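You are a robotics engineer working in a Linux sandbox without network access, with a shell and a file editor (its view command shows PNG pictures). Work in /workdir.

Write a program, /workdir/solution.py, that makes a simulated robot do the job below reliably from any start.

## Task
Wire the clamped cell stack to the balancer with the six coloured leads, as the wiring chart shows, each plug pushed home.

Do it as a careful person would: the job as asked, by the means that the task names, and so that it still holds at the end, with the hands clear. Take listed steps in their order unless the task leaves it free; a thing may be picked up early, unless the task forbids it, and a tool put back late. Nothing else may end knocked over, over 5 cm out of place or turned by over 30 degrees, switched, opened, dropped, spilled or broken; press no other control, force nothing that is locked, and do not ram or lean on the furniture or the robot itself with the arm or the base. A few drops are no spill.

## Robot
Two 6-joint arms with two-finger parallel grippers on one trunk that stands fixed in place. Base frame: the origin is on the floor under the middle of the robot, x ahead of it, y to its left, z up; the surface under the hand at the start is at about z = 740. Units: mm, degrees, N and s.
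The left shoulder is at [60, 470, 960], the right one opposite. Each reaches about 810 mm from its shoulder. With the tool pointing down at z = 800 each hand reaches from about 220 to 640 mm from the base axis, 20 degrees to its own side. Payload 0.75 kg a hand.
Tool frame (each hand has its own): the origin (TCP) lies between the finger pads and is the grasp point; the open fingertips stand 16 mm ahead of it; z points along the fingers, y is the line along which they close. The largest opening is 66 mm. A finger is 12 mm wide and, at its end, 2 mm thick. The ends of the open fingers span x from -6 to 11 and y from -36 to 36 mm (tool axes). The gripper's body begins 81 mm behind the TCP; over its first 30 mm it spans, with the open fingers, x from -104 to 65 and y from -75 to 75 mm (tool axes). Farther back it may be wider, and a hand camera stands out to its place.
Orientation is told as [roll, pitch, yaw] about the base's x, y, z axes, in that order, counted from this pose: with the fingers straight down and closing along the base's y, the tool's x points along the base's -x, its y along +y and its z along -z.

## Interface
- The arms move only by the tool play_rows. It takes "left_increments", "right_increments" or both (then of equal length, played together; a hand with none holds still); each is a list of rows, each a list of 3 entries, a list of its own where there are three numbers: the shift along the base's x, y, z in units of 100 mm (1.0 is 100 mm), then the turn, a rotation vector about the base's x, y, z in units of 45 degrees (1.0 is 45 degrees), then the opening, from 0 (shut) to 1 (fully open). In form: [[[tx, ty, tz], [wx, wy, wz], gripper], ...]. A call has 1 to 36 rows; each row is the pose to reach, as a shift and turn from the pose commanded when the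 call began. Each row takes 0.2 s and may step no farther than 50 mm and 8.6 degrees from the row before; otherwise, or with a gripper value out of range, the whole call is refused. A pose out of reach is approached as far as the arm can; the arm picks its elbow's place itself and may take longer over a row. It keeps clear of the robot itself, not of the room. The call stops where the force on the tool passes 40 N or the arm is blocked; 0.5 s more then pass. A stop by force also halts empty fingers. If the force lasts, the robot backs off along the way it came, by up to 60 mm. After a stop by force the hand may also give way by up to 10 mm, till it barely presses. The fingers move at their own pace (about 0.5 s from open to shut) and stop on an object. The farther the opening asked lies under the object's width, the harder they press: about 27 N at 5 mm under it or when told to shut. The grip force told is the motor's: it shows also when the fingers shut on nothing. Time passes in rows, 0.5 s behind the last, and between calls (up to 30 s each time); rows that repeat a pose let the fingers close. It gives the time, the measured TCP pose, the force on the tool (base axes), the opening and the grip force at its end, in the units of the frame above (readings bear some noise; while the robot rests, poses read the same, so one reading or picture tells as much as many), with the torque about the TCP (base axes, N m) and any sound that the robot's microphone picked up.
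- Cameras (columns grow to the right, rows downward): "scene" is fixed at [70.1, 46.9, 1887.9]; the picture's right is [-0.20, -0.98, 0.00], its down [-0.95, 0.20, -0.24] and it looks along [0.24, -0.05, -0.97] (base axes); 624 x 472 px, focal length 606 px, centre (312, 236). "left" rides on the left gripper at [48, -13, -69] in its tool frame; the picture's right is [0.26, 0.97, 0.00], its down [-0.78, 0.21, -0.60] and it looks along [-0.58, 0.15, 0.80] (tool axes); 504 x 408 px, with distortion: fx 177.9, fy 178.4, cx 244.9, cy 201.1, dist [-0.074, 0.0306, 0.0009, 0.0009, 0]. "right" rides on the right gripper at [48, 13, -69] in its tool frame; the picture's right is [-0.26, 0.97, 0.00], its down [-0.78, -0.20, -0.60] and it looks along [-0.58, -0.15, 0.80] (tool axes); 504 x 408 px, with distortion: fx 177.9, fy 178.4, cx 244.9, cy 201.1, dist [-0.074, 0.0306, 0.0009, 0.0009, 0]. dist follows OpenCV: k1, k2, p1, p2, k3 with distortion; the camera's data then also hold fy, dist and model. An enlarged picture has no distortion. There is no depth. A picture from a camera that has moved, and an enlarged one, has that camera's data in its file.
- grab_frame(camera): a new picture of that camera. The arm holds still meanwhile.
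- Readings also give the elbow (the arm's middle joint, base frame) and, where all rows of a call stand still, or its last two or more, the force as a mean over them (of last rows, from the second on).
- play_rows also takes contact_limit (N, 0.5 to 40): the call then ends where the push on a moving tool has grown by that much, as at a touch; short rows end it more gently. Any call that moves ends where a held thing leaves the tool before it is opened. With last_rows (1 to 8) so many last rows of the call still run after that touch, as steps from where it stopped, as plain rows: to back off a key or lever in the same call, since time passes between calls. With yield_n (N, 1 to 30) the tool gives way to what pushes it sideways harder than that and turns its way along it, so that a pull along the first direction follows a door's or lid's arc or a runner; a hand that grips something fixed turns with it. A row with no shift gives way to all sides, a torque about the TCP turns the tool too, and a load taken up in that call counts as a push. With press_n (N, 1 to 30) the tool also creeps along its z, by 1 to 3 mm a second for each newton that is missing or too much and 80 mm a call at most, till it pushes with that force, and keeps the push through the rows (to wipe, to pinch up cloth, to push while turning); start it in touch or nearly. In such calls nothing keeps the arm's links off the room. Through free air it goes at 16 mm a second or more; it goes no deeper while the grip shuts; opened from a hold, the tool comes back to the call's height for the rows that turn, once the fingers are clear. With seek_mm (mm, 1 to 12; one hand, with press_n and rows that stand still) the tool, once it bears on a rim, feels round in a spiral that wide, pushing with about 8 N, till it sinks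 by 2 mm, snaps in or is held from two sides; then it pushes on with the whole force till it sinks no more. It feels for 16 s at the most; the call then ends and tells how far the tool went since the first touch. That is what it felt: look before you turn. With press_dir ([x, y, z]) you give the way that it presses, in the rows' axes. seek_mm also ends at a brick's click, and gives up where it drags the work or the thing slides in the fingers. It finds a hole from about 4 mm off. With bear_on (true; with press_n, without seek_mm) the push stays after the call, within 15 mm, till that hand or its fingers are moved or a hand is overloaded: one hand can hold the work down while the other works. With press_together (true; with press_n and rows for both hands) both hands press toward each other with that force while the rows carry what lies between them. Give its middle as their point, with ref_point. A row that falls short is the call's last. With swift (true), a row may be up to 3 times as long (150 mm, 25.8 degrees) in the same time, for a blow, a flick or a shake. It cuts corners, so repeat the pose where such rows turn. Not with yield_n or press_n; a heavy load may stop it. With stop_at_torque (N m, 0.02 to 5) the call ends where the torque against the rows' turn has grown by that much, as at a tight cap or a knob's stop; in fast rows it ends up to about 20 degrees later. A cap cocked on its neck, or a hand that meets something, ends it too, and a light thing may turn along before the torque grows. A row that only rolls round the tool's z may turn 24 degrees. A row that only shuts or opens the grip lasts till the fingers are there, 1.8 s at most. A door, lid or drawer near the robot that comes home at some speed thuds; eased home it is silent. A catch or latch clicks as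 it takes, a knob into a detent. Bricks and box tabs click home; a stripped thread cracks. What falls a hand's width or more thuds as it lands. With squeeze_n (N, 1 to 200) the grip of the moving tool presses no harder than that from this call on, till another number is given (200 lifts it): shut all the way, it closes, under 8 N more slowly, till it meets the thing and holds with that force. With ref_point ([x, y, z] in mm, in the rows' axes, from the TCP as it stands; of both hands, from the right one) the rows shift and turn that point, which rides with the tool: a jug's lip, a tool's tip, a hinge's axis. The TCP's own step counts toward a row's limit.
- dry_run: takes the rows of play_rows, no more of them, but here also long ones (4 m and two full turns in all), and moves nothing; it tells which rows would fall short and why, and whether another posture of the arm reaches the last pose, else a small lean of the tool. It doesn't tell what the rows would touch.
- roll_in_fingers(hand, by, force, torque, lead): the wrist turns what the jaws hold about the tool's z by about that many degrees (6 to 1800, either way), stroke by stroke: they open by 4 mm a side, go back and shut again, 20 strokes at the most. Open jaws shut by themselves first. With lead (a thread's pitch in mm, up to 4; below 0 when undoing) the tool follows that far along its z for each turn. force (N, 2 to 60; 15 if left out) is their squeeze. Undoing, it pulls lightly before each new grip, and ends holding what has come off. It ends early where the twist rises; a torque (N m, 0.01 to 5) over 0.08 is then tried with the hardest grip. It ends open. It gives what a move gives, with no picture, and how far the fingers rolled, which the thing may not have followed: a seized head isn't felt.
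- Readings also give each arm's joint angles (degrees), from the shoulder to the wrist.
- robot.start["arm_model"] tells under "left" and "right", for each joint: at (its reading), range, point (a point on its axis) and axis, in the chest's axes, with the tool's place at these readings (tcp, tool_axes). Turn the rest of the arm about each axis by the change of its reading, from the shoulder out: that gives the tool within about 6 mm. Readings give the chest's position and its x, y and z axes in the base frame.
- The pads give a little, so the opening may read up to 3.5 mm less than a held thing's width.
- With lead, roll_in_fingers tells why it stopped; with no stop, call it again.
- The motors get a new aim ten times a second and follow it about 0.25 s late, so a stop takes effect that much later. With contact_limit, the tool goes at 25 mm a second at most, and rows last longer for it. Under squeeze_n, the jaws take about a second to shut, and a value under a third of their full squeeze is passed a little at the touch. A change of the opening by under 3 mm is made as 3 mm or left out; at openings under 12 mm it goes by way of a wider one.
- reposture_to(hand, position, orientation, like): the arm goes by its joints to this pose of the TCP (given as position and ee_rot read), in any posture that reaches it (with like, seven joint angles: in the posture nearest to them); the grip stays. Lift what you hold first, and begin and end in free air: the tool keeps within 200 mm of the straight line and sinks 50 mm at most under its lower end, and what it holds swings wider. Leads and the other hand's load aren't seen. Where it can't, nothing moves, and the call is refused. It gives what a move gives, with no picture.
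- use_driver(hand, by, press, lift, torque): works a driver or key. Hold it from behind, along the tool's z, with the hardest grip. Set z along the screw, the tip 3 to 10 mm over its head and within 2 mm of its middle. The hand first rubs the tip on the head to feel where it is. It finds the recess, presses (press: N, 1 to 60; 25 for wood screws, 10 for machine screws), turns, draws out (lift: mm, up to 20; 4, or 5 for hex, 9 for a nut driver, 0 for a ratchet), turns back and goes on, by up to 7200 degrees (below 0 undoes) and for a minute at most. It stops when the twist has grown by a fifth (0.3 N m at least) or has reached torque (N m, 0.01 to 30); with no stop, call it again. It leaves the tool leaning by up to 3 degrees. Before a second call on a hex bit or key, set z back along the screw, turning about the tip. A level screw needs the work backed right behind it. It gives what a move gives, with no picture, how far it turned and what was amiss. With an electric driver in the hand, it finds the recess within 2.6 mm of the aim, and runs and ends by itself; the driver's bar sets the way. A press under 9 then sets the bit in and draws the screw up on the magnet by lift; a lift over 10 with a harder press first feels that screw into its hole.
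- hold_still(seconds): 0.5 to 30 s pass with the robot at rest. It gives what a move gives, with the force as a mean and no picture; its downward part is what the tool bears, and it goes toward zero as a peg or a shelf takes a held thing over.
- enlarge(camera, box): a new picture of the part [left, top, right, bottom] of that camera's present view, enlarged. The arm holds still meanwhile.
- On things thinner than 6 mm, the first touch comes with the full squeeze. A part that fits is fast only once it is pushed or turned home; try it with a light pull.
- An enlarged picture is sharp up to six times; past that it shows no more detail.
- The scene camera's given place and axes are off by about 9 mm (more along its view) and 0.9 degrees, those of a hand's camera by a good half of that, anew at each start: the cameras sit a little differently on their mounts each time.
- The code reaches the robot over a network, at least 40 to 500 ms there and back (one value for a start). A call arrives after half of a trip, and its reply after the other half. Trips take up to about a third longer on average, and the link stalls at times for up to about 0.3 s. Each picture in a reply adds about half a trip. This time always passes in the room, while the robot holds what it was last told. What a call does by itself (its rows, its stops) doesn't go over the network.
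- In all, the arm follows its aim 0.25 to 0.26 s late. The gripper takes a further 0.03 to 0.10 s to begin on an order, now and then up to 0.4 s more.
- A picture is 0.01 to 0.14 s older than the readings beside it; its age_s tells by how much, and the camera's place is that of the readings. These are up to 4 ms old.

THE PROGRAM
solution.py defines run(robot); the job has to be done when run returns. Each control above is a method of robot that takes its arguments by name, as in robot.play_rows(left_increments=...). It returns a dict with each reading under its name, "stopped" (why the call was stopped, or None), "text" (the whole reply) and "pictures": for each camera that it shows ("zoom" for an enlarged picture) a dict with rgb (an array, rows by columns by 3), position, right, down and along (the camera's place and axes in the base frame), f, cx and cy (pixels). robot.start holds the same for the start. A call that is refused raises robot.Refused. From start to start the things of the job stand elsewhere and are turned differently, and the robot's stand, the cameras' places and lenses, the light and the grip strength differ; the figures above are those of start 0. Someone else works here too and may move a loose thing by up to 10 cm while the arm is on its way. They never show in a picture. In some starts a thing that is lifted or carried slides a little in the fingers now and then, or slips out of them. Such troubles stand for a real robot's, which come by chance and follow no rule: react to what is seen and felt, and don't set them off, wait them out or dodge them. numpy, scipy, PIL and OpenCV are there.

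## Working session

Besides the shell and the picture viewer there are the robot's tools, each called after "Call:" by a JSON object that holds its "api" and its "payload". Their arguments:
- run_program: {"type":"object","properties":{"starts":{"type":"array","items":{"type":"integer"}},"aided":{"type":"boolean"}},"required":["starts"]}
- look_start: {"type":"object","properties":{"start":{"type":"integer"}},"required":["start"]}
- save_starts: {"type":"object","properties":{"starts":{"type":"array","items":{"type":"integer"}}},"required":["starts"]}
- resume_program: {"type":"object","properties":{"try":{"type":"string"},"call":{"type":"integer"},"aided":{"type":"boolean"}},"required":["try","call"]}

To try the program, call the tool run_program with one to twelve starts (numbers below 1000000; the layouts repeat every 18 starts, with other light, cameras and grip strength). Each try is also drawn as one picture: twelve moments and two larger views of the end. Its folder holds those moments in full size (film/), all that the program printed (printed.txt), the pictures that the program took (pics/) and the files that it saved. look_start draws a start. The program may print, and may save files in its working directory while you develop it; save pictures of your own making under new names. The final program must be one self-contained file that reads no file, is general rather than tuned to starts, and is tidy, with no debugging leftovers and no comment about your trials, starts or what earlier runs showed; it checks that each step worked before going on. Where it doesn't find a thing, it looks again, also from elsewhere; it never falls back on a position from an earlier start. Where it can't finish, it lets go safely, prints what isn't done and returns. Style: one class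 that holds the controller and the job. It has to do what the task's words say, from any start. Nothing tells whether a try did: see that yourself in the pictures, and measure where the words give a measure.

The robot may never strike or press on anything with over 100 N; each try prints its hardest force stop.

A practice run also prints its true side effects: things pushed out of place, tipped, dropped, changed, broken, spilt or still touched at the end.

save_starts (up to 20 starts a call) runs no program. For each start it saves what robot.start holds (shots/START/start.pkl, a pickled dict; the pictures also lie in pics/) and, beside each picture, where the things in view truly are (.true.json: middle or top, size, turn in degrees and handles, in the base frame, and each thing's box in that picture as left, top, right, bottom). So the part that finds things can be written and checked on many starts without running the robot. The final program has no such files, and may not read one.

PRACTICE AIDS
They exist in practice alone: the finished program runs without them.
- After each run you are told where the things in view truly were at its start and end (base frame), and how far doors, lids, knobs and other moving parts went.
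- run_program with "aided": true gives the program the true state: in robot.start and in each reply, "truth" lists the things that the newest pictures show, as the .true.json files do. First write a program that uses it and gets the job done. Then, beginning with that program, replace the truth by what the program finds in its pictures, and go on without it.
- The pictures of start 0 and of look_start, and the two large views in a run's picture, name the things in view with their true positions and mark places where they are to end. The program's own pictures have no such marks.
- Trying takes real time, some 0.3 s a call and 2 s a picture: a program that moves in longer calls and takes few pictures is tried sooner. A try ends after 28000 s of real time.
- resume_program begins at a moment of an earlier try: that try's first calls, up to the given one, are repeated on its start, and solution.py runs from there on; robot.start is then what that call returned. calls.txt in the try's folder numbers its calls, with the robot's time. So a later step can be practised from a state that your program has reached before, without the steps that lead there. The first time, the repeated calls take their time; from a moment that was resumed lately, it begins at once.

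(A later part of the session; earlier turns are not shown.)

View /workdir/tmp/hands.png

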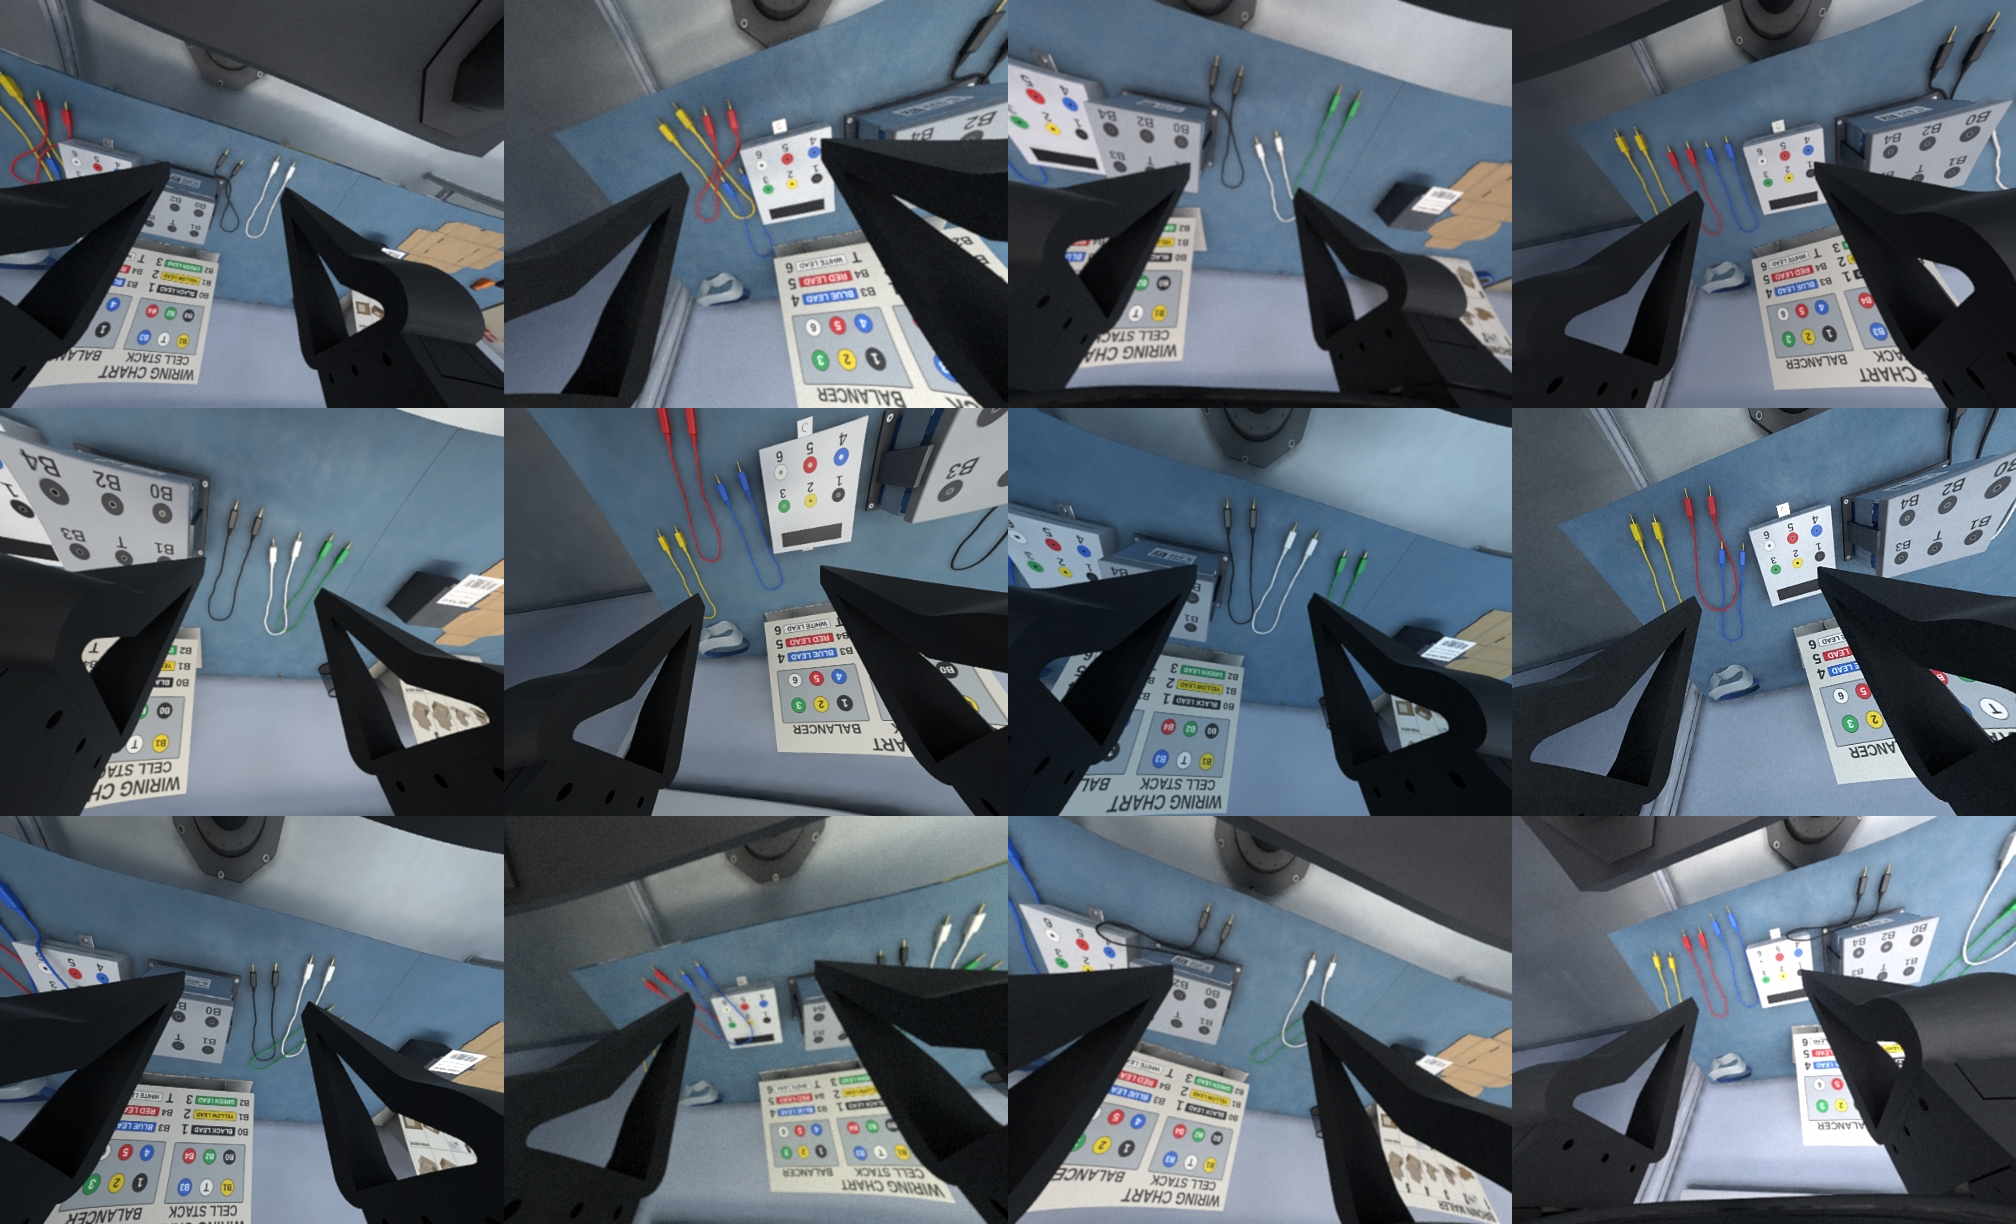

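```bash
cd /workdir; python3 -c "
import json,pickle,numpy as np
from scipy.spatial.transform import Rotation as Rot
np.set_printoptions(precision=2,suppress=True)
R0=np.diag([-1.,1,-1])
for s in range(18):
    d=pickle.load(open(f'shots/{s}/start.pkl','rb'))
    o=''
    for h in ('left','right'):
        R=Rot.from_euler('xyz',d[h+'_ee_rot'],degrees=True).as_matrix()@R0
        p=d['pictures'][h]
        o+=f\" {h} {R.T@(p['position']-d[h+'_position'])} al {R.T@p['along']} rt {R.T@p['right']} f {p['f']} {p['dist'][:2]}\"
    print(s,o)
"
cat > solution.py <<'EOF'
import numpy as np, pickle, time
def proj(p, X):
    d = np.asarray(X, float) - p['position']
    z = d @ p['along']
    return p['cx'] + p['f'] * (d @ p['right']) / z, p['cy'] + p['f'] * (d @ p['down']) / z
def run(robot):
    print([m for m in dir(robot) if not m.startswith('_')])
    print(robot.start.get('truth'))
    sc = robot.start['pictures']['scene']
    for X, w in (((400, 200, 746), 52), ((400, 0, 820), 52), ((400, -200, 770), 52), ((650, -50, 850), 140)):
        u, v = proj(sc, X)
        t = time.time()
        r = robot.enlarge(camera='scene', box=[u - w, v - w * .75, u + w, v + w * .75])
        z = r['pictures']['zoom']
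        print(time.time() - t, r['text'], {k: (x if k != 'rgb' else x.shape) for k, x in z.items()})
    r = robot.enlarge(camera='left', box=[200, 60, 360, 220])
    z = r['pictures']['zoom']
    print(r['text'], {k: (x if k != 'rgb' else x.shape) for k, x in z.items()})
    t = time.time()
    r = robot.play_rows(left_increments=[[[0, 0.05 * i, -0.1 * i], [0, 0, 0], 0.4] for i in range(1, 16)])
    print(time.time() - t, r['text'], r.keys(), r['pictures'].keys())
    r = robot.enlarge(camera='left', box=[150, 60, 350, 220])
    r = robot.grab_frame(camera='left')
    print(r['text'], r['pictures'].keys())
    r = robot.dry_run(left_increments=[[[0, 0, 0], [0, 1, 0], 0.4], [[0, 0, 0], [0, 2, 0], 0.4]])
    print(r)
EOF
```

```text
0  left [ 47.94 -11.99 -68.56] al [-0.58  0.15  0.8 ] rt [0.26 0.97 0.  ] f 177.9 [-0.07  0.03] right [ 47.19  14.15 -69.29] al [-0.58 -0.15  0.8 ] rt [-0.26  0.97  0.  ] f 177.9 [-0.07  0.03]
1  left [ 48.39 -13.29 -68.74] al [-0.58  0.15  0.8 ] rt [ 0.26  0.97 -0.  ] f 177.9 [-0.07  0.03] right [ 49.22  12.81 -69.4 ] al [-0.58 -0.15  0.8 ] rt [-0.26  0.97 -0.  ] f 177.9 [-0.07  0.03]
2  left [ 48.63 -13.29 -68.67] al [-0.58  0.15  0.8 ] rt [0.26 0.97 0.  ] f 177.9 [-0.07  0.03] right [ 49.04  13.08 -69.25] al [-0.58 -0.15  0.8 ] rt [-0.26  0.97 -0.  ] f 177.9 [-0.07  0.03]
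3  left [ 47.14 -12.24 -68.9 ] al [-0.58  0.15  0.8 ] rt [0.25 0.97 0.  ] f 177.9 [-0.07  0.03] right [ 46.62  12.67 -69.36] al [-0.58 -0.15  0.8 ] rt [-0.26  0.97  0.  ] f 177.9 [-0.07  0.03]
4  left [ 48.46 -12.94 -68.71] al [-0.58  0.15  0.8 ] rt [0.26 0.97 0.  ] f 177.9 [-0.07  0.03] right [ 48.85  13.2  -69.67] al [-0.58 -0.15  0.8 ] rt [-0.26  0.97  0.  ] f 177.9 [-0.07  0.03]
5  left [ 47.67 -12.46 -68.93] al [-0.58  0.15  0.8 ] rt [ 0.26  0.97 -0.  ] f 177.9 [-0.07  0.03] right [ 46.7   13.23 -69.6 ] al [-0.58 -0.15  0.8 ] rt [-0.26  0.97  0.  ] f 177.9 [-0.07  0.03]
6  left [ 47.97 -12.75 -68.86] al [-0.58  0.15  0.8 ] rt [ 0.26  0.97 -0.  ] f 177.9 [-0.07  0.03] right [ 48.62  12.95 -69.66] al [-0.58 -0.15  0.8 ] rt [-0.26  0.97 -0.  ] f 177.9 [-0.07  0.03]
7  left [ 47.69 -12.23 -68.69] al [-0.58  0.15  0.8 ] rt [0.26 0.97 0.  ] f 177.9 [-0.07  0.03] right [ 47.09  13.2  -69.38] al [-0.58 -0.15  0.8 ] rt [-0.26  0.97  0.  ] f 177.9 [-0.07  0.03]
8  left [ 48.23 -13.39 -68.37] al [-0.58  0.15  0.8 ] rt [0.25 0.97 0.  ] f 177.9 [-0.07  0.03] right [ 49.08  12.39 -69.58] al [-0.58 -0.15  0.8 ] rt [-0.26  0.97  0.  ] f 177.9 [-0.07  0.03]
9  left [ 48.3  -13.28 -68.27] al [-0.58  0.15  0.8 ] rt [0.26 0.97 0.  ] f 177.9 [-0.07  0.03] right [ 49.18  12.45 -69.23] al [-0.58 -0.15  0.8 ] rt [-0.26  0.97 -0.  ] f 177.9 [-0.07  0.03]
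10  left [ 48.48 -13.21 -68.72] al [-0.58  0.15  0.8 ] rt [0.26 0.97 0.  ] f 177.9 [-0.07  0.03] right [ 49.28  12.5  -69.62] al [-0.58 -0.15  0.8 ] rt [-0.25  0.97  0.  ] f 177.9 [-0.07  0.03]
11  left [ 47.29 -12.28 -68.73] al [-0.58  0.15  0.8 ] rt [0.25 0.97 0.  ] f 177.9 [-0.07  0.03] right [ 46.73  12.24 -69.78] al [-0.58 -0.15  0.8 ] rt [-0.26  0.97 -0.  ] f 177.9 [-0.07  0.03]
12  left [ 47.23 -13.21 -68.56] al [-0.57  0.15  0.8 ] rt [0.26 0.97 0.  ] f 177.9 [-0.07  0.03] right [ 47.91  11.66 -69.43] al [-0.58 -0.15  0.8 ] rt [-0.25  0.97  0.  ] f 177.9 [-0.07  0.03]
13  left [ 47.41 -12.85 -68.7 ] al [-0.58  0.15  0.8 ] rt [0.26 0.97 0.  ] f 177.9 [-0.07  0.03] right [ 47.78  11.83 -69.54] al [-0.58 -0.15  0.8 ] rt [-0.26  0.97 -0.  ] f 177.9 [-0.07  0.03]
14  left [ 48.4  -12.57 -68.75] al [-0.58  0.15  0.8 ] rt [0.26 0.97 0.  ] f 177.9 [-0.07  0.03] right [ 48.5   13.41 -69.49] al [-0.58 -0.15  0.8 ] rt [-0.25  0.97  0.  ] f 177.9 [-0.07  0.03]
15  left [ 47.99 -13.1  -68.93] al [-0.58  0.15  0.8 ] rt [0.26 0.97 0.  ] f 177.9 [-0.07  0.03] right [ 48.72  12.64 -69.36] al [-0.58 -0.15  0.8 ] rt [-0.26  0.97 -0.  ] f 177.9 [-0.07  0.03]
16  left [ 47.59 -13.24 -68.98] al [-0.58  0.15  0.8 ] rt [ 0.26  0.97 -0.  ] f 177.9 [-0.07  0.03] right [ 48.11  11.9  -69.49] al [-0.58 -0.15  0.8 ] rt [-0.26  0.97 -0.  ] f 177.9 [-0.07  0.03]
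17  left [ 47.17 -12.34 -68.86] al [-0.58  0.15  0.8 ] rt [0.26 0.97 0.  ] f 177.9 [-0.07  0.03] right [ 46.1   12.49 -69.42] al [-0.58 -0.15  0.8 ] rt [-0.26  0.97  0.  ] f 177.9 [-0.07  0.03]
```

Call:
{"api": "run_program", "payload": {"starts": [16], "aided": true}}

```text
start 16: the program ran to its end; ended at 5 s after 9 calls; force stops 0; side effects: none; picture: runs/003_start16/film.png
truly, at the start (base frame, mm): green lead middle [578.0, 213.0, 744.0]; green plug middle [447.0, 275.0, 746.0], turned -106.0 degrees; green plug middle [437.0, 237.0, 747.0], turned -106.0 degrees; white lead middle [495.0, 205.0, 746.0]; white plug middle [351.0, 198.0, 746.0], turned -80.0 degrees; white plug middle [356.0, 172.0, 746.0], turned -82.0 degrees; black lead middle [476.0, 157.0, 743.0]; black plug middle [342.0, 100.0, 746.0], turned -61.0 degrees; black plug middle [366.0, 63.0, 746.0], turned -60.0 degrees; blue lead middle [481.0, -430.0, 743.0]; blue plug middle [367.0, -363.0, 746.0], turned -96.0 degrees; blue plug middle [330.0, -398.0, 746.0], turned -114.0 degrees; red lead middle [515.0, -434.0, 745.0]; red plug middle [381.0, -470.0, 747.0], turned -64.0 degrees; red plug middle [379.0, -490.0, 746.0], turned -73.0 degrees; yellow lead middle [518.0, -653.0, 743.0]
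truly, at the end (base frame, mm): green lead middle [578.0, 213.0, 744.0]; green plug middle [447.0, 275.0, 746.0], turned -106.0 degrees; green plug middle [437.0, 237.0, 747.0], turned -106.0 degrees; white lead middle [495.0, 205.0, 746.0]; white plug middle [351.0, 198.0, 746.0], turned -80.0 degrees; white plug middle [356.0, 172.0, 746.0], turned -82.0 degrees; black lead middle [476.0, 157.0, 743.0]; black plug middle [342.0, 100.0, 746.0], turned -61.0 degrees; black plug middle [366.0, 63.0, 746.0], turned -60.0 degrees; blue lead middle [481.0, -430.0, 743.0]; blue plug middle [367.0, -363.0, 746.0], turned -96.0 degrees; blue plug middle [330.0, -398.0, 746.0], turned -114.0 degrees; red lead middle [515.0, -434.0, 745.0]; red plug middle [381.0, -470.0, 747.0], turned -64.0 degrees; red plug middle [379.0, -490.0, 746.0], turned -73.0 degrees; yellow lead middle [518.0, -653.0, 743.0]
: 'green lead', 'centre': [578.0, 213.0, 744.0], 'corners': [[464.0, 229.0, 747.0], [665.0, 167.0, 742.0], [673.0, 204.0, 742.0], [474.0, 268.0, 746.0]], 'top_z': 747.0}, {'name': 'green plug', 'centre': [447.0, 275.0, 746.0], 'size': [13.0, 13.0, 60.0], 'yaw': -106.0, 'tilt': 90, 'foot_top_z': [740.0, 753.0]}, {'name': 'green plug', 'centre': [437.0, 237.0, 747.0], 'size': [13.0, 13.0, 60.0], 'yaw': -106.0, 'tilt': 89, 'foot_top_z': [740.0, 754.0]}, {'name': 'white lead', 'centre': [495.0, 205.0, 746.0], 'corners': [[379.0, 203.0, 746.0], [383.0, 177.0, 746.0], [595.0, 204.0, 750.0], [585.0, 237.0, 748.0]], 'top_z': 750.0}, {'name': 'white plug', 'centre': [351.0, 198.0, 746.0], 'size': [13.0, 13.0, 60.0], 'yaw': -80.0, 'tilt': 90, 'foot_top_z': [740.0, 753.0]}, {'name': 'white plug', 'centre': [356.0, 172.0, 746.0], 'size': [13.0, 13.0, 60.0], 'yaw': -82.0, 'tilt': 90, 'foot_top_z':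 [740.0, 753.0]}, {'name': 'black lead', 'centre': [476.0, 157.0, 743.0], 'corners': [[367.0, 113.0, 746.0], [390.0, 77.0, 746.0], [564.0, 196.0, 742.0], [542.0, 226.0, 742.0]], 'top_z': 746.0}, {'name': 'black plug', 'centre': [342.0, 100.0, 746.0], 'size': [13.0, 13.0, 60.0], 'yaw': -61.0, 'tilt': 90, 'foot_top_z': [740.0, 753.0]}, {'name': 'black plug', 'centre': [366.0, 63.0, 746.0], 'size': [13.0, 13.0, 60.0], 'yaw': -60.0, 'tilt': 90, 'foot_top_z': [740.0, 753.0]}, {'name': 'blue lead', 'centre': [481.0, -430.0, 743.0], 'corners': [[356.0, -410.0, 746.0], [559.0, -491.0, 742.0], [577.0, -452.0, 742.0], [394.0, -366.0, 747.0]], 'top_z': 747.0}, {'name': 'blue plug', 'centre': [367.0, -363.0, 746.0], 'size': [13.0, 13.0, 60.0], 'yaw': -96.0, 'tilt': 90, 'foot_top_z': [740.0, 753.0]}, {'name': 'blue plug', 'centre': [330.0, -398.0, 746.0], 'size': [13.0, 13.0, 60.0], 'yaw': -114.0, 'tilt': 90, 'foot_top_z': [740.0, 753.0]}, {'name': 'red lead', 'centre': [515.0, -434.0, 745.0], 'corners': [[406.0, -458.0, 747.0], [405.0, -482.0, 746.0], [612.0, -429.0, 744.0], [606.0, -393.0, 742.0]], 'top_z': 747.0}, {'name': 'red plug', 'centre': [381.0, -470.0, 747.0], 'size': [13.0, 13.0, 60.0], 'yaw': -64.0, 'tilt': 89, 'foot_top_z': [740.0, 753.0]}, {'name': 'red plug', 'centre': [379.0, -490.0, 746.0], 'size': [13.0, 13.0, 60.0], 'yaw': -73.0, 'tilt': 90, 'foot_top_z': [740.0, 753.0]}, {'name': 'yellow lead', 'centre': [518.0, -653.0, 743.0], 'corners': [[411.0, -604.0, 746.0], [588.0, -726.0, 742.0], [608.0, -694.0, 742.0], [436.0, -568.0, 746.0]], 'top_z': 746.0}], 'pictures': {}}
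```

```bash
cd /workdir; ls -R runs/003_start16; cat runs/003_start16/calls.txt; cut -c1-900 runs/003_start16/printed.txt | grep -v "^left_\|^right_\|^chest" | head -80
```

```text
runs/003_start16:
calls.txt
film
film.png
pics
printed.txt
solution.py

runs/003_start16/film:
00_0s.png
01_0s.png
02_0s.png
03_0s.png
04_0s.png
05_0s.png
06_5s.png
07_5s.png
08_5s.png
09_5s.png
10_5s.png
11_5s.png

runs/003_start16/pics:
000_left.json
000_left.png
000_right.json
000_right.png
000_scene.json
000_scene.png
001_zoom.json
001_zoom.png
002_zoom.json
002_zoom.png
003_zoom.json
003_zoom.png
004_zoom.json
004_zoom.png
005_zoom.json
005_zoom.png
007_zoom.json
007_zoom.png
008_left.json
008_left.png
1 0.1 s enlarge
2 0.2 s enlarge
3 0.3 s enlarge
4 0.5 s enlarge
5 0.6 s enlarge
6 4.2 s play_rows
7 4.3 s enlarge
8 4.4 s grab_frame
9 4.5 s dry_run
['Refused', 'start']
[{'name': 'green lead', 'centre': [578.0, 213.0, 744.0], 'corners': [[464.0, 229.0, 747.0], [665.0, 167.0, 742.0], [673.0, 204.0, 742.0], [474.0, 268.0, 746.0]], 'top_z': 747.0}, {'name': 'green plug', 'centre': [447.0, 275.0, 746.0], 'size': [13.0, 13.0, 60.0], 'yaw': -106.0, 'tilt': 90, 'foot_top_z': [740.0, 753.0]}, {'name': 'green plug', 'centre': [437.0, 237.0, 747.0], 'size': [13.0, 13.0, 60.0], 'yaw': -106.0, 'tilt': 89, 'foot_top_z': [740.0, 754.0]}, {'name': 'white lead', 'centre': [495.0, 205.0, 746.0], 'corners': [[379.0, 203.0, 746.0], [383.0, 177.0, 746.0], [595.0, 204.0, 750.0], [585.0, 237.0, 748.0]], 'top_z': 750.0}, {'name': 'white plug', 'centre': [351.0, 198.0, 746.0], 'size': [13.0, 13.0, 60.0], 'yaw': -80.0, 'tilt': 90, 'foot_top_z': [740.0, 753.0]}, {'name': 'white plug', 'centre': [356.0, 172.0, 746.0], 'size': [13.0, 13.0, 60.0], 'yaw': -82.0, 'tilt': 90, 'foot_to
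0.6277384757995605 6.00 times; it has an f, cx and cy of its own {'position': array([-290.7,  341.9, 1416.4]), 'right': array([-0.5555, -0.8315,  0.    ]), 'down': array([-0.4525,  0.3023, -0.839 ]), 'along': array([ 0.6976, -0.4661, -0.5442]), 'f': 3809.9, 'cx': 1420.8, 'cy': -628.0, 'age_s': 0.07, 'rgb': (472, 624, 3)}
0.5462284088134766 6.00 times; it has an f, cx and cy of its own {'position': array([-290.7,  341.9, 1416.4]), 'right': array([-0.5555, -0.8315,  0.    ]), 'down': array([-0.4525,  0.3023, -0.839 ]), 'along': array([ 0.6976, -0.4661, -0.5442]), 'f': 3809.9, 'cx': 704.4, 'cy': -97.0, 'age_s': 0.067, 'rgb': (472, 624, 3)}
0.5269012451171875 6.00 times; it has an f, cx and cy of its own {'position': array([-290.7,  341.9, 1416.4]), 'right': array([-0.5555, -0.8315,  0.    ]), 'down': array([-0.4525,  0.3023, -0.839 ]), 'along': array([ 0.6976, -0.4661, -0.5442]), 'f': 3809.9, 'cx': 77.4, 'cy': 4.4, 'age_s': 0.064, 'rgb': (472, 624, 3)}
0.512706995010376 2.23 times; it has an f, cx and cy of its own {'position': array([-290.7,  341.9, 1416.4]), 'right': array([-0.5555, -0.8315,  0.    ]), 'down': array([-0.4525,  0.3023, -0.839 ]), 'along': array([ 0.6976, -0.4661, -0.5442]), 'f': 1415.1, 'cx': 554.7, 'cy': 321.1, 'age_s': 0.061, 'rgb': (472, 624, 3)}
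2.45 times; it has an f, cx and cy of its own {'position': array([ 295.5,   71.1, 1082.4]), 'right': array([-0.2501,  0.968 ,  0.0201]), 'down': array([0.7849, 0.1906, 0.5896]), 'along': array([ 0.5669,  0.1632, -0.8075]), 'f': 435.4, 'cx': 162.0, 'cy': 361.1, 'age_s': 0.026, 'rgb': (408, 504, 3)}
1.4996812343597412 time_s: 4.2
left joints allow a turn about the tool's z of: [220.0, -120.0]
taken dict_keys(['left'])
{'stopped': None, 'text': 'left hand would fall short: row 2 (row 2: joint 5 at its end (1 is at the shoulder); short by 2.0 mm and 19.0 degrees; no clear posture reaches the last pose from here; it does with the tool turned by [0.0, -11.0, 11.0] degrees about the base axes)', 'left hand would fall short': 'row 2 (row 2: joint 5 at its end (1 is at the shoulder); short by 2.0 mm and 19.0 degrees; no clear posture reaches the last pose from here; it does with the tool turned by [0.0, -11.0, 11.0] degrees about the base axes)', 'truth': [{'name': 'green lead', 'centre': [578.0, 213.0, 744.0], 'corners': [[464.0, 229.0, 747.0], [665.0, 167.0, 742.0], [673.0, 204.0, 742.0], [474.0, 268.0, 746.0]], 'top_z': 747.0}, {'name': 'green plug', 'centre': [447.0, 275.0, 746.0], 'size': [13.0, 13.0, 60.0], 'yaw': -106.0, 'tilt': 90, 'foot_top_z': [740.0, 753.0]}, {'name': 'green plug', 'centre': [437.
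```

```bash
cd /workdir; cat > sheet.py <<'EOF'
import sys
from PIL import Image, ImageDraw
out, cols = sys.argv[1], int(sys.argv[2])
fs = sys.argv[3:]
sc = 1.0
if fs[0].startswith('x'):
    sc = float(fs[0][1:]); fs = fs[1:]
ims = [Image.open(f).convert('RGB') for f in fs]
ims = [i.resize((int(i.width*sc), int(i.height*sc)), Image.LANCZOS) for i in ims]
w = max(i.width for i in ims); h = max(i.height for i in ims)
W = Image.new('RGB', (w*cols, h*((len(ims)+cols-1)//cols)))
for k, i in enumerate(ims):
    ImageDraw.Draw(i).text((3, 3), fs[k].split('/')[-1], fill=(255, 0, 255))
    W.paste(i, (w*(k % cols), h*(k//cols)))
W.save(out)
EOF
python3 sheet.py tmp/a.png 3 runs/003_start16/pics/00[1-7]_zoom.png; sed -n '/^1.49/,/^taken/p' runs/003_start16/printed.txt | cut -c1-600
```

```text
1.4996812343597412 time_s: 4.2
left_position: [340.1, 160.9, 865.9]
left_ee_rot: [0.6, 0.6, -0.2]
left_force: [3.1, -4.6, -0.5]
left_torque: [0.02, 0.06, 0.09]
left_opening: 25.9
left_gripper_force: 0.1
left_joint angles: [47.8, 20.8, 0.0, 99.9, 0.1, 60.2, 47.5]
left_elbow: [169.1, 349.9, 1219.0]
right_position: [277.0, -220.7, 1128.7]
right_ee_rot: [-0.7, 0.7, 0.2]
right_force: [-1.9, -2.2, -1.5]
right_torque: [0.06, -0.14, -0.01]
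right_opening: 65.9
right_gripper_force: 0.1
right_joint angles: [48.9, -3.4, 0.0, 80.8, 0.1, 103.7, 48.7]
right_elbow: [87.0, -438.9, 1263.3]
left joints allow a turn about the tool's z of: [220.0, -120.0]
chest position: [-0.0, -0.0, 960.0]
chest axes: [[1.0, 0.0, 0.0], [0.0, 1.0, 0.0], [0.0, 0.0, 1.0]] dict_keys(['stopped', 'text', 'time_s', 'left_position', 'left_ee_rot', 'left_force', 'left_torque', 'left_opening', 'left_gripper_force', 'left_joint angles', 'left_elbow', 'right_position', 'right_ee_rot', 'right_force', 'right_torque', 'right_opening', 'right_gripper_force', 'right_joint angles', 'right_elbow', "left joints allow a turn about the tool's z of", 'chest position', 'chest axes', 'truth', 'pictures']) dict_keys([])
taken dict_keys(['left'])
```

View /workdir/tmp/a.png

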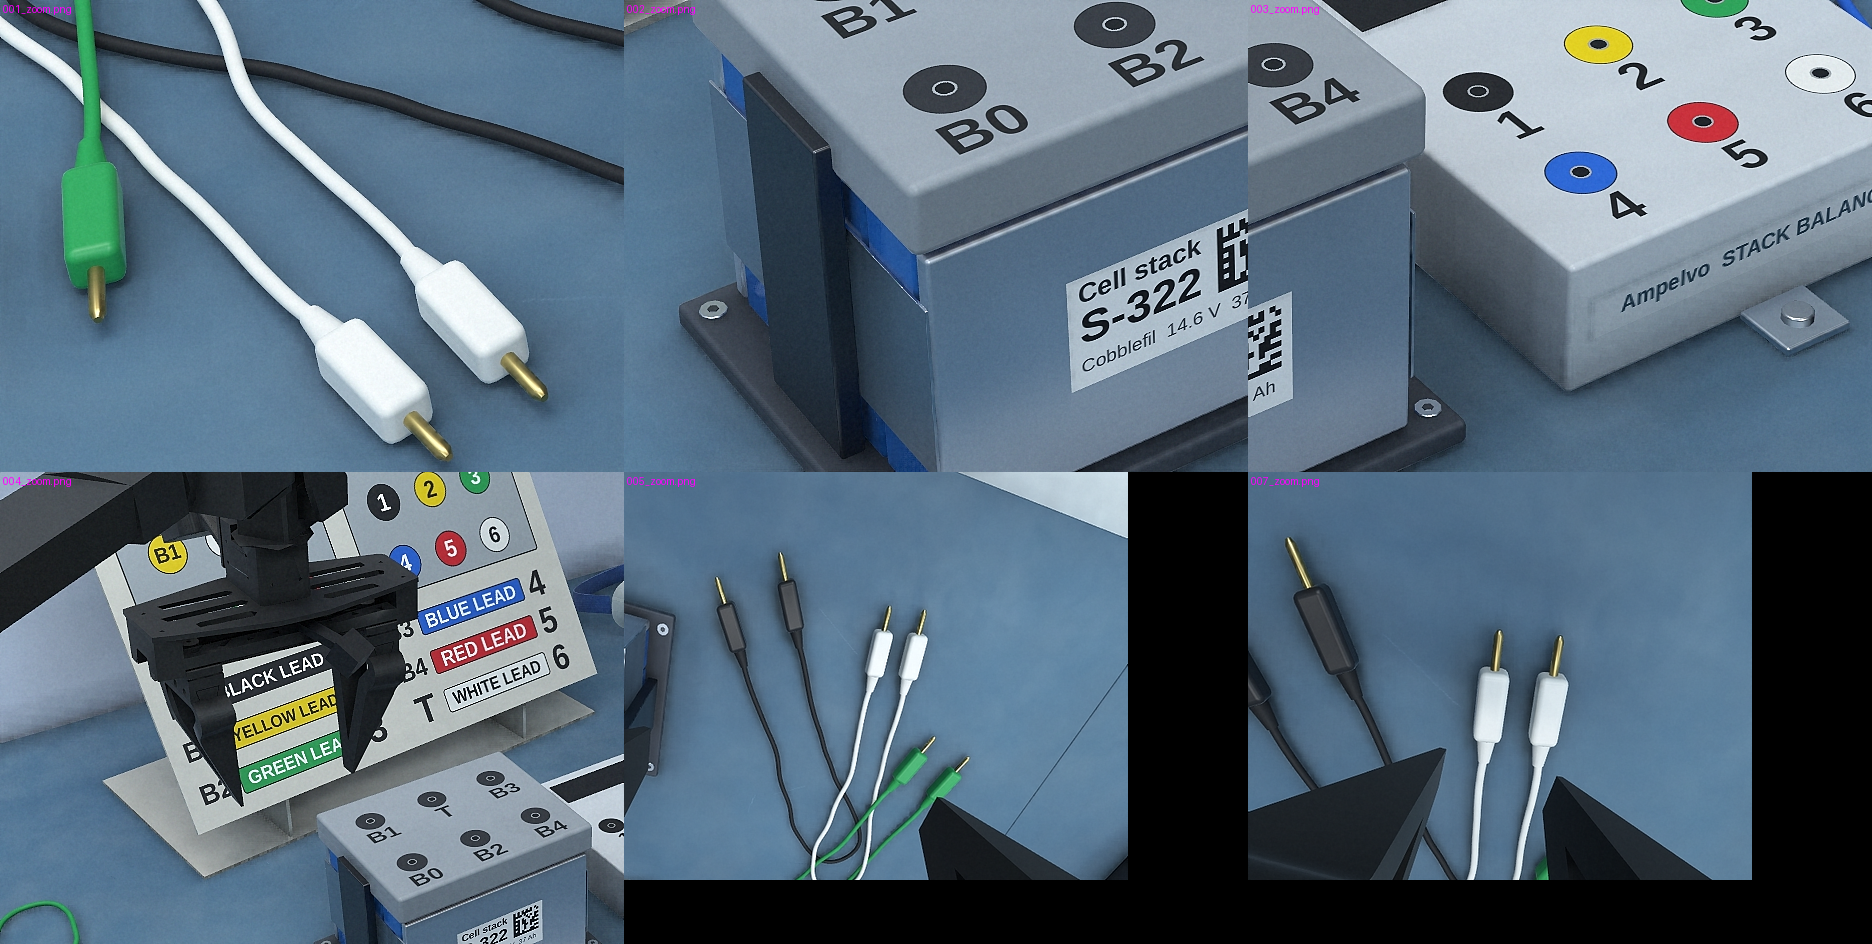

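```bash
cd /workdir; cat > devlib.py <<'EOF'
import numpy as np, pickle, time, cv2
from scipy.spatial.transform import Rotation as Rot
np.set_printoptions(precision=2, suppress=True, linewidth=200)
R0 = np.diag([-1., 1, -1])
def rpy(r, p, y): return Rot.from_euler('xyz', [r, p, y], degrees=True).as_matrix() @ R0
def proj(p, X):
    d = np.asarray(X, float) - p['position']
    z = d @ p['along']
    return np.stack([p['cx'] + p['f'] * (d @ p['right']) / z, p['cy'] + p['f'] * (d @ p['down']) / z], -1)
class Dev:
    def __init__(s, robot):
        s.robot = robot; s.r = robot.start; s.log = []
        s.g = {h: s.r[h + '_opening'] / 66 for h in ('left', 'right')}
        s.g = {h: (0.0 if s.r[h + '_gripper_force'] > 3 else min(1, v)) for h, v in s.g.items()}
        s.truth = robot.start.get('truth')
        s.cam = dict(robot.start['pictures'])
    def pose(s, h):
        return np.array(s.r[h + '_position']), rpy(*s.r[h + '_ee_rot'])
    def rows(s, h, rows, **k):
        s.r = s.robot.play_rows(**{h + '_increments': rows}, **k)
        if s.r['stopped']: print('STOPPED', s.r['stopped'])
        return s.r
    def shift(s, h, d, w=(0, 0, 0), g=None, step=30, astep=7, n=1, **k):
        if g is not None: s.g[h] = g
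        d = np.array(d, float); w = np.array(w, float)
        n = int(max(n, np.ceil(np.linalg.norm(d) / step), np.ceil(np.linalg.norm(w) / astep)))
        m = int(np.ceil(n / 36)); n = int(np.ceil(n / m))
        for _ in range(m):
            s.rows(h, [[list(d / m * i / n / 100), list(w / m * i / n / 45), s.g[h]] for i in range(1, n + 1)], **k)
            if s.r['stopped']: break
        return s.r
    def move(s, h, p, R=None, g=None, **k):
        p0, Ra = s.pose(h)
        w = np.zeros(3) if R is None else Rot.from_matrix(R @ Ra.T).as_rotvec(degrees=True)
        return s.shift(h, np.array(p) - p0, w, g, **k)
    def keep(s, tag, cam, r):
        p = dict(list(r['pictures'].values())[0]); p['tag'] = tag; p['cam'] = cam
        p['read'] = {k: v for k, v in s.r.items() if k not in ('pictures', 'text', 'truth')}
        p['truth'] = r.get('truth'); s.truth = r.get('truth') or s.truth
        s.log.append(p); return p
    def grab(s, cam, tag=''):
        p = s.keep(tag, cam, s.robot.grab_frame(camera=cam)); s.cam[cam] = p; return p
    def box(s, cam, box, tag=''):
        return s.keep(tag, cam, s.robot.enlarge(camera=cam, box=[float(b) for b in box]))
    def zoom(s, cam, X, k=6, tag=''):
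        c = s.cam[cam]; H, W = c['rgb'].shape[:2]
        u, v = proj(c, X); w, h = W / 2 / k, H / 2 / k
        u = np.clip(u, w, W - w); v = np.clip(v, h, H - h)
        return s.box(cam, [u - w, v - h, u + w, v + h], tag)
    def say(s, h, tag=''):
        r = s.r
        print(tag, 't', r['time_s'], r[h + '_position'], r[h + '_ee_rot'], 'F', r[h + '_force'], 'op', r[h + '_opening'], r[h + '_gripper_force'], 'q', r[h + '_joint angles'])
    def save(s):
        pickle.dump(s.log, open('log.pkl', 'wb'))
EOF
cat > e1.py <<'EOF'
def run(robot):
    d = Dev(robot)
    d.move('left', [300, 430, 1050]); d.move('right', [300, -430, 1050])
    d.grab('scene')
    for y in (420, 280, 140, 0, -140, -280, -420):
        d.zoom('scene', [400, y, 780], 4, 'sc')
    d.move('right', [340, -120, 960], rpy(0, 0, 0))
    for P, o in (([340, -120, 960], (0, 0, 0)), ([400, -160, 930], (0, 20, 0)), ([300, -160, 930], (0, -20, 30)), ([400, -250, 950], (0, 10, 60)), ([400, -20, 980], (0, 25, 20))):
        d.move('right', P, rpy(*o)); d.say('right')
        d.grab('right')
        for y in (40, -140): d.zoom('right', [400, y, 800], 2, 'h')
    d.move('right', [350, -250, 1000], rpy(0, 0, 0))
    d.move('left', [350, 50, 1000], rpy(0, 0, -80))
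    d.grab('left'); 
    d.move('left', [350, 0, 1050], rpy(0, -50, -80)); d.grab('left'); d.say('left')
    d.zoom('left', [350, -250, 1050], 2, 'grip')
    d.save()
EOF
cat devlib.py e1.py > solution.py
```

```text
(no output)
```

Call:
{"api": "run_program", "payload": {"starts": [8,3], "aided": true}}

```text
start 8: the program ran to its end; ended at 38 s after 37 calls; force stops 0; side effects: none; picture: runs/004_start8/film.png
truly, at the start (base frame, mm): green lead middle [541.0, 384.0, 743.0]; green plug middle [397.0, 382.0, 746.0], turned -80.0 degrees; green plug middle [404.0, 339.0, 746.0], turned -80.0 degrees; white lead middle [536.0, 297.0, 743.0]; white plug middle [393.0, 278.0, 746.0], turned -74.0 degrees; white plug middle [405.0, 236.0, 746.0], turned -74.0 degrees; black lead middle [460.0, 155.0, 743.0]; black plug middle [337.0, 163.0, 746.0], turned -112.0 degrees; black plug middle [321.0, 122.0, 746.0], turned -112.0 degrees; blue lead middle [438.0, -282.0, 743.0]; blue plug middle [295.0, -262.0, 746.0], turned -89.0 degrees; blue plug middle [295.0, -306.0, 746.0], turned -89.0 degrees; red lead middle [460.0, -365.0, 743.0]; red plug middle [315.0, -355.0, 746.0], turned -85.0 degrees; red plug middle [319.0, -399.0, 746.0], turned -85.0 degrees; yellow lead middle [545.0, -458.0, 743.0]
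truly, at the end (base frame, mm): green lead middle [541.0, 384.0, 743.0]; green plug middle [397.0, 382.0, 746.0], turned -80.0 degrees; white lead middle [536.0, 297.0, 743.0]; white plug middle [393.0, 278.0, 746.0], turned -74.0 degrees; white plug middle [405.0, 236.0, 746.0], turned -74.0 degrees; black lead middle [460.0, 155.0, 743.0]; black plug middle [337.0, 163.0, 746.0], turned -112.0 degrees; black plug middle [321.0, 122.0, 746.0], turned -112.0 degrees; blue lead middle [438.0, -282.0, 743.0]; blue plug middle [295.0, -262.0, 746.0], turned -89.0 degrees; blue plug middle [295.0, -306.0, 746.0], turned -89.0 degrees; red lead middle [460.0, -365.0, 743.0]; red plug middle [315.0, -355.0, 746.0], turned -85.0 degrees; red plug middle [319.0, -399.0, 746.0], turned -85.0 degrees; yellow lead middle [545.0, -458.0, 743.0]; yellow plug middle [401.0, -436.0, 746.0], turned -90.0 degrees
 t 13.3 [342.3, -120.5, 958.0] [-0.5, -0.2, 0.2] F [-4.9, -6.7, -1.3] op 66.0 0.0 q [51.3, 19.7, 0.0, 82.7, -0.4, 77.8, 51.1]
 t 16.1 [398.2, -156.4, 929.1] [0.0, 19.7, -0.9] F [-8.3, -6.1, -1.7] op 66.0 0.1 q [37.6, 34.1, 0.0, 67.0, 12.2, 94.4, 37.7]
 t 19.8 [302.8, -160.3, 927.6] [0.3, -18.9, 30.7] F [6.6, 6.1, -0.5] op 66.0 0.0 q [55.8, 1.8, 0.0, 116.3, -10.8, 45.0, 31.5]
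 t 23.2 [395.4, -249.5, 954.1] [0.9, 9.3, 59.4] F [-7.2, -4.6, -1.5] op 66.0 0.2 q [34.8, 16.6, 0.0, 88.8, -3.1, 83.5, -24.0]
 t 26.7 [400.8, -96.7, 969.9] [0.8, 20.0, 34.1] F [-7.0, -6.8, -1.1] op 66.0 0.0 q [45.7, 56.7, 0.0, 17.3, 5.8, 125.4, 14.3]
 t 36.7 [348.2, -4.3, 1042.0] [0.4, -49.3, -80.5] F [7.2, -9.4, 1.3] op 66.0 0.0 q [51.1, 12.9, 0.0, 90.0, 36.8, 37.6, -50.9]

start 3: the program ran to its end; ended at 25 s after 37 calls; force stops 0; side effects: none; picture: runs/004_start3/film.png
truly, at the start (base frame, mm): green lead middle [455.0, 419.0, 743.0]; green plug middle [312.0, 440.0, 746.0], turned -90.0 degrees; green plug middle [312.0, 396.0, 746.0], turned -90.0 degrees; white lead middle [550.0, 364.0, 743.0]; white plug middle [415.0, 312.0, 746.0], turned -60.0 degrees; white plug middle [437.0, 273.0, 746.0], turned -60.0 degrees; black lead middle [453.0, 209.0, 743.0]; black plug middle [323.0, 204.0, 746.0], turned -97.0 degrees; black plug middle [318.0, 161.0, 746.0], turned -97.0 degrees; blue lead middle [522.0, -249.0, 743.0]; blue plug middle [379.0, -225.0, 746.0], turned -91.0 degrees; blue plug middle [378.0, -269.0, 746.0], turned -91.0 degrees; red lead middle [508.0, -346.0, 743.0]; red plug middle [368.0, -310.0, 746.0], turned -96.0 degrees; red plug middle [364.0, -354.0, 746.0], turned -96.0 degrees; yellow lead middle [449.0, -452.0, 743.0]
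truly, at the end (base frame, mm): white lead middle [550.0, 364.0, 743.0]; white plug middle [415.0, 312.0, 746.0], turned -60.0 degrees; white plug middle [437.0, 273.0, 746.0], turned -60.0 degrees; black lead middle [453.0, 209.0, 743.0]; black plug middle [323.0, 204.0, 746.0], turned -97.0 degrees; black plug middle [318.0, 161.0, 746.0], turned -97.0 degrees; blue lead middle [522.0, -249.0, 743.0]; blue plug middle [379.0, -225.0, 746.0], turned -91.0 degrees; blue plug middle [378.0, -269.0, 746.0], turned -91.0 degrees; red lead middle [508.0, -346.0, 743.0]; red plug middle [368.0, -310.0, 746.0], turned -96.0 degrees; red plug middle [364.0, -354.0, 746.0], turned -96.0 degrees; yellow lead middle [449.0, -452.0, 743.0]; yellow plug middle [312.0, -404.0, 746.0], turned -101.0 degrees; yellow plug middle [304.0, -447.0, 746.0], turned -101.0 degrees
 t 8.9 [340.4, -119.6, 959.3] [-0.1, 0.0, 0.0] F [-6.5, -7.0, -2.5] op 65.9 0.0 q [51.3, 19.5, 0.0, 82.9, 0.0, 77.7, 51.3]
 t 10.4 [397.8, -159.5, 929.2] [-0.1, 19.6, -0.6] F [-9.2, -6.6, -1.9] op 65.9 0.1 q [37.5, 33.7, 0.0, 67.7, 11.9, 94.3, 37.3]
 t 12.8 [304.2, -159.9, 928.8] [0.4, -18.8, 30.4] F [5.7, 6.8, -0.5] op 65.9 0.0 q [55.6, 1.9, 0.0, 115.9, -10.6, 45.5, 31.4]
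 t 14.8 [393.8, -247.6, 953.7] [1.2, 9.3, 60.0] F [-8.2, -3.9, -1.2] op 65.9 0.0 q [35.1, 16.6, 0.0, 88.8, -2.9, 83.6, -24.3]
 t 17.0 [403.6, -98.2, 968.6] [0.9, 20.1, 33.8] F [-5.3, -4.8, -0.5] op 65.9 0.0 q [45.3, 57.7, 0.0, 15.5, 6.1, 126.2, 14.4]
 t 24.7 [350.1, -6.4, 1039.2] [-0.1, -49.4, -80.3] F [5.9, -8.7, 0.8] op 65.9 0.1 q [51.0, 13.7, 0.0, 89.4, 37.5, 37.7, -51.4]
```

```bash
cd /workdir; ls runs/004_start8 runs/004_start8/pics | tr '\n' ' '; P=runs/004_start8/pics; python3 sheet.py tmp/a.png 4 x0.8 $P/003_scene.png $P/006_zoom.png $P/007_zoom.png $P/008_zoom.png $P/013_right.png $P/014_zoom.png $P/015_zoom.png $P/018_zoom.png $P/019_zoom.png $P/034_left.png $P/036_left.png $P/037_zoom.png
```

```text
runs/004_start8: calls.txt film film.png log.pkl pics printed.txt solution.py  runs/004_start8/pics: 000_left.json 000_left.png 000_right.json 000_right.png 000_scene.json 000_scene.png 004_scene.json 004_scene.png 005_zoom.json 005_zoom.png 006_zoom.json 006_zoom.png 007_zoom.json 007_zoom.png 008_zoom.json 008_zoom.png 009_zoom.json 009_zoom.png 010_zoom.json 010_zoom.png 011_zoom.json 011_zoom.png 015_right.json 015_right.png 016_zoom.json 016_zoom.png 017_zoom.json 017_zoom.png 019_right.json 019_right.png 020_zoom.json 020_zoom.png 021_zoom.json 021_zoom.png 024_right.json 024_right.png 025_zoom.json 025_zoom.png 026_zoom.json 026_zoom.png 028_right.json 028_right.png 029_zoom.json 029_zoom.png 030_zoom.json 030_zoom.png 033_right.json 033_right.png 034_zoom.json 034_zoom.png 035_zoom.json 035_zoom.png 039_left.json 039_left.png 041_left.json 041_left.png 042_zoom.json 042_zoom.png Traceback (most recent call last):
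  File "/workdir/sheet.py", line 8, in <module>
    ims = [Image.open(f).convert('RGB') for f in fs]
           ~~~~~~~~~~^^^
    fp = builtins.open(filename, "rb")
FileNotFoundError: [Errno 2] No such file or directory: 'runs/004_start8/pics/003_scene.png'
```

View /workdir/tmp/a.png

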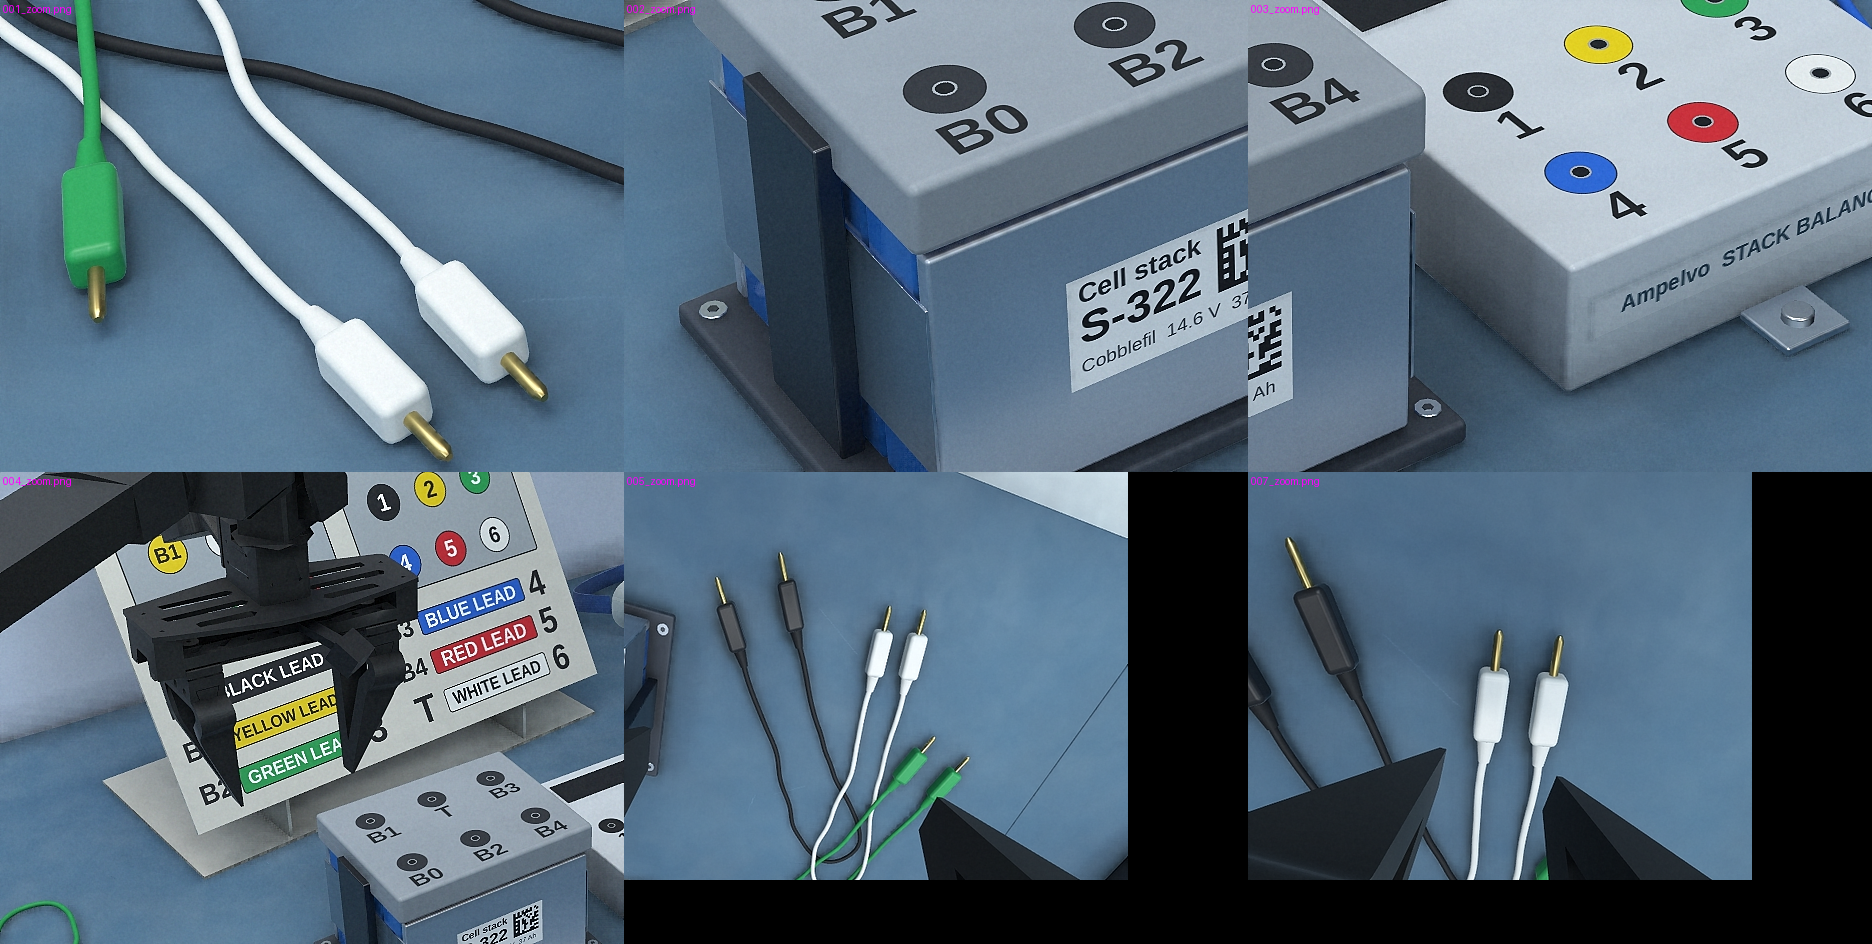

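```bash
cd /workdir; P=runs/004_start8/pics; python3 sheet.py tmp/a.png 4 x0.8 $P/004_scene.png $P/007_zoom.png $P/008_zoom.png $P/009_zoom.png $P/015_right.png $P/016_zoom.png $P/017_zoom.png $P/020_zoom.png $P/021_zoom.png $P/039_left.png $P/041_left.png $P/042_zoom.png
```

```text
(no output)
```

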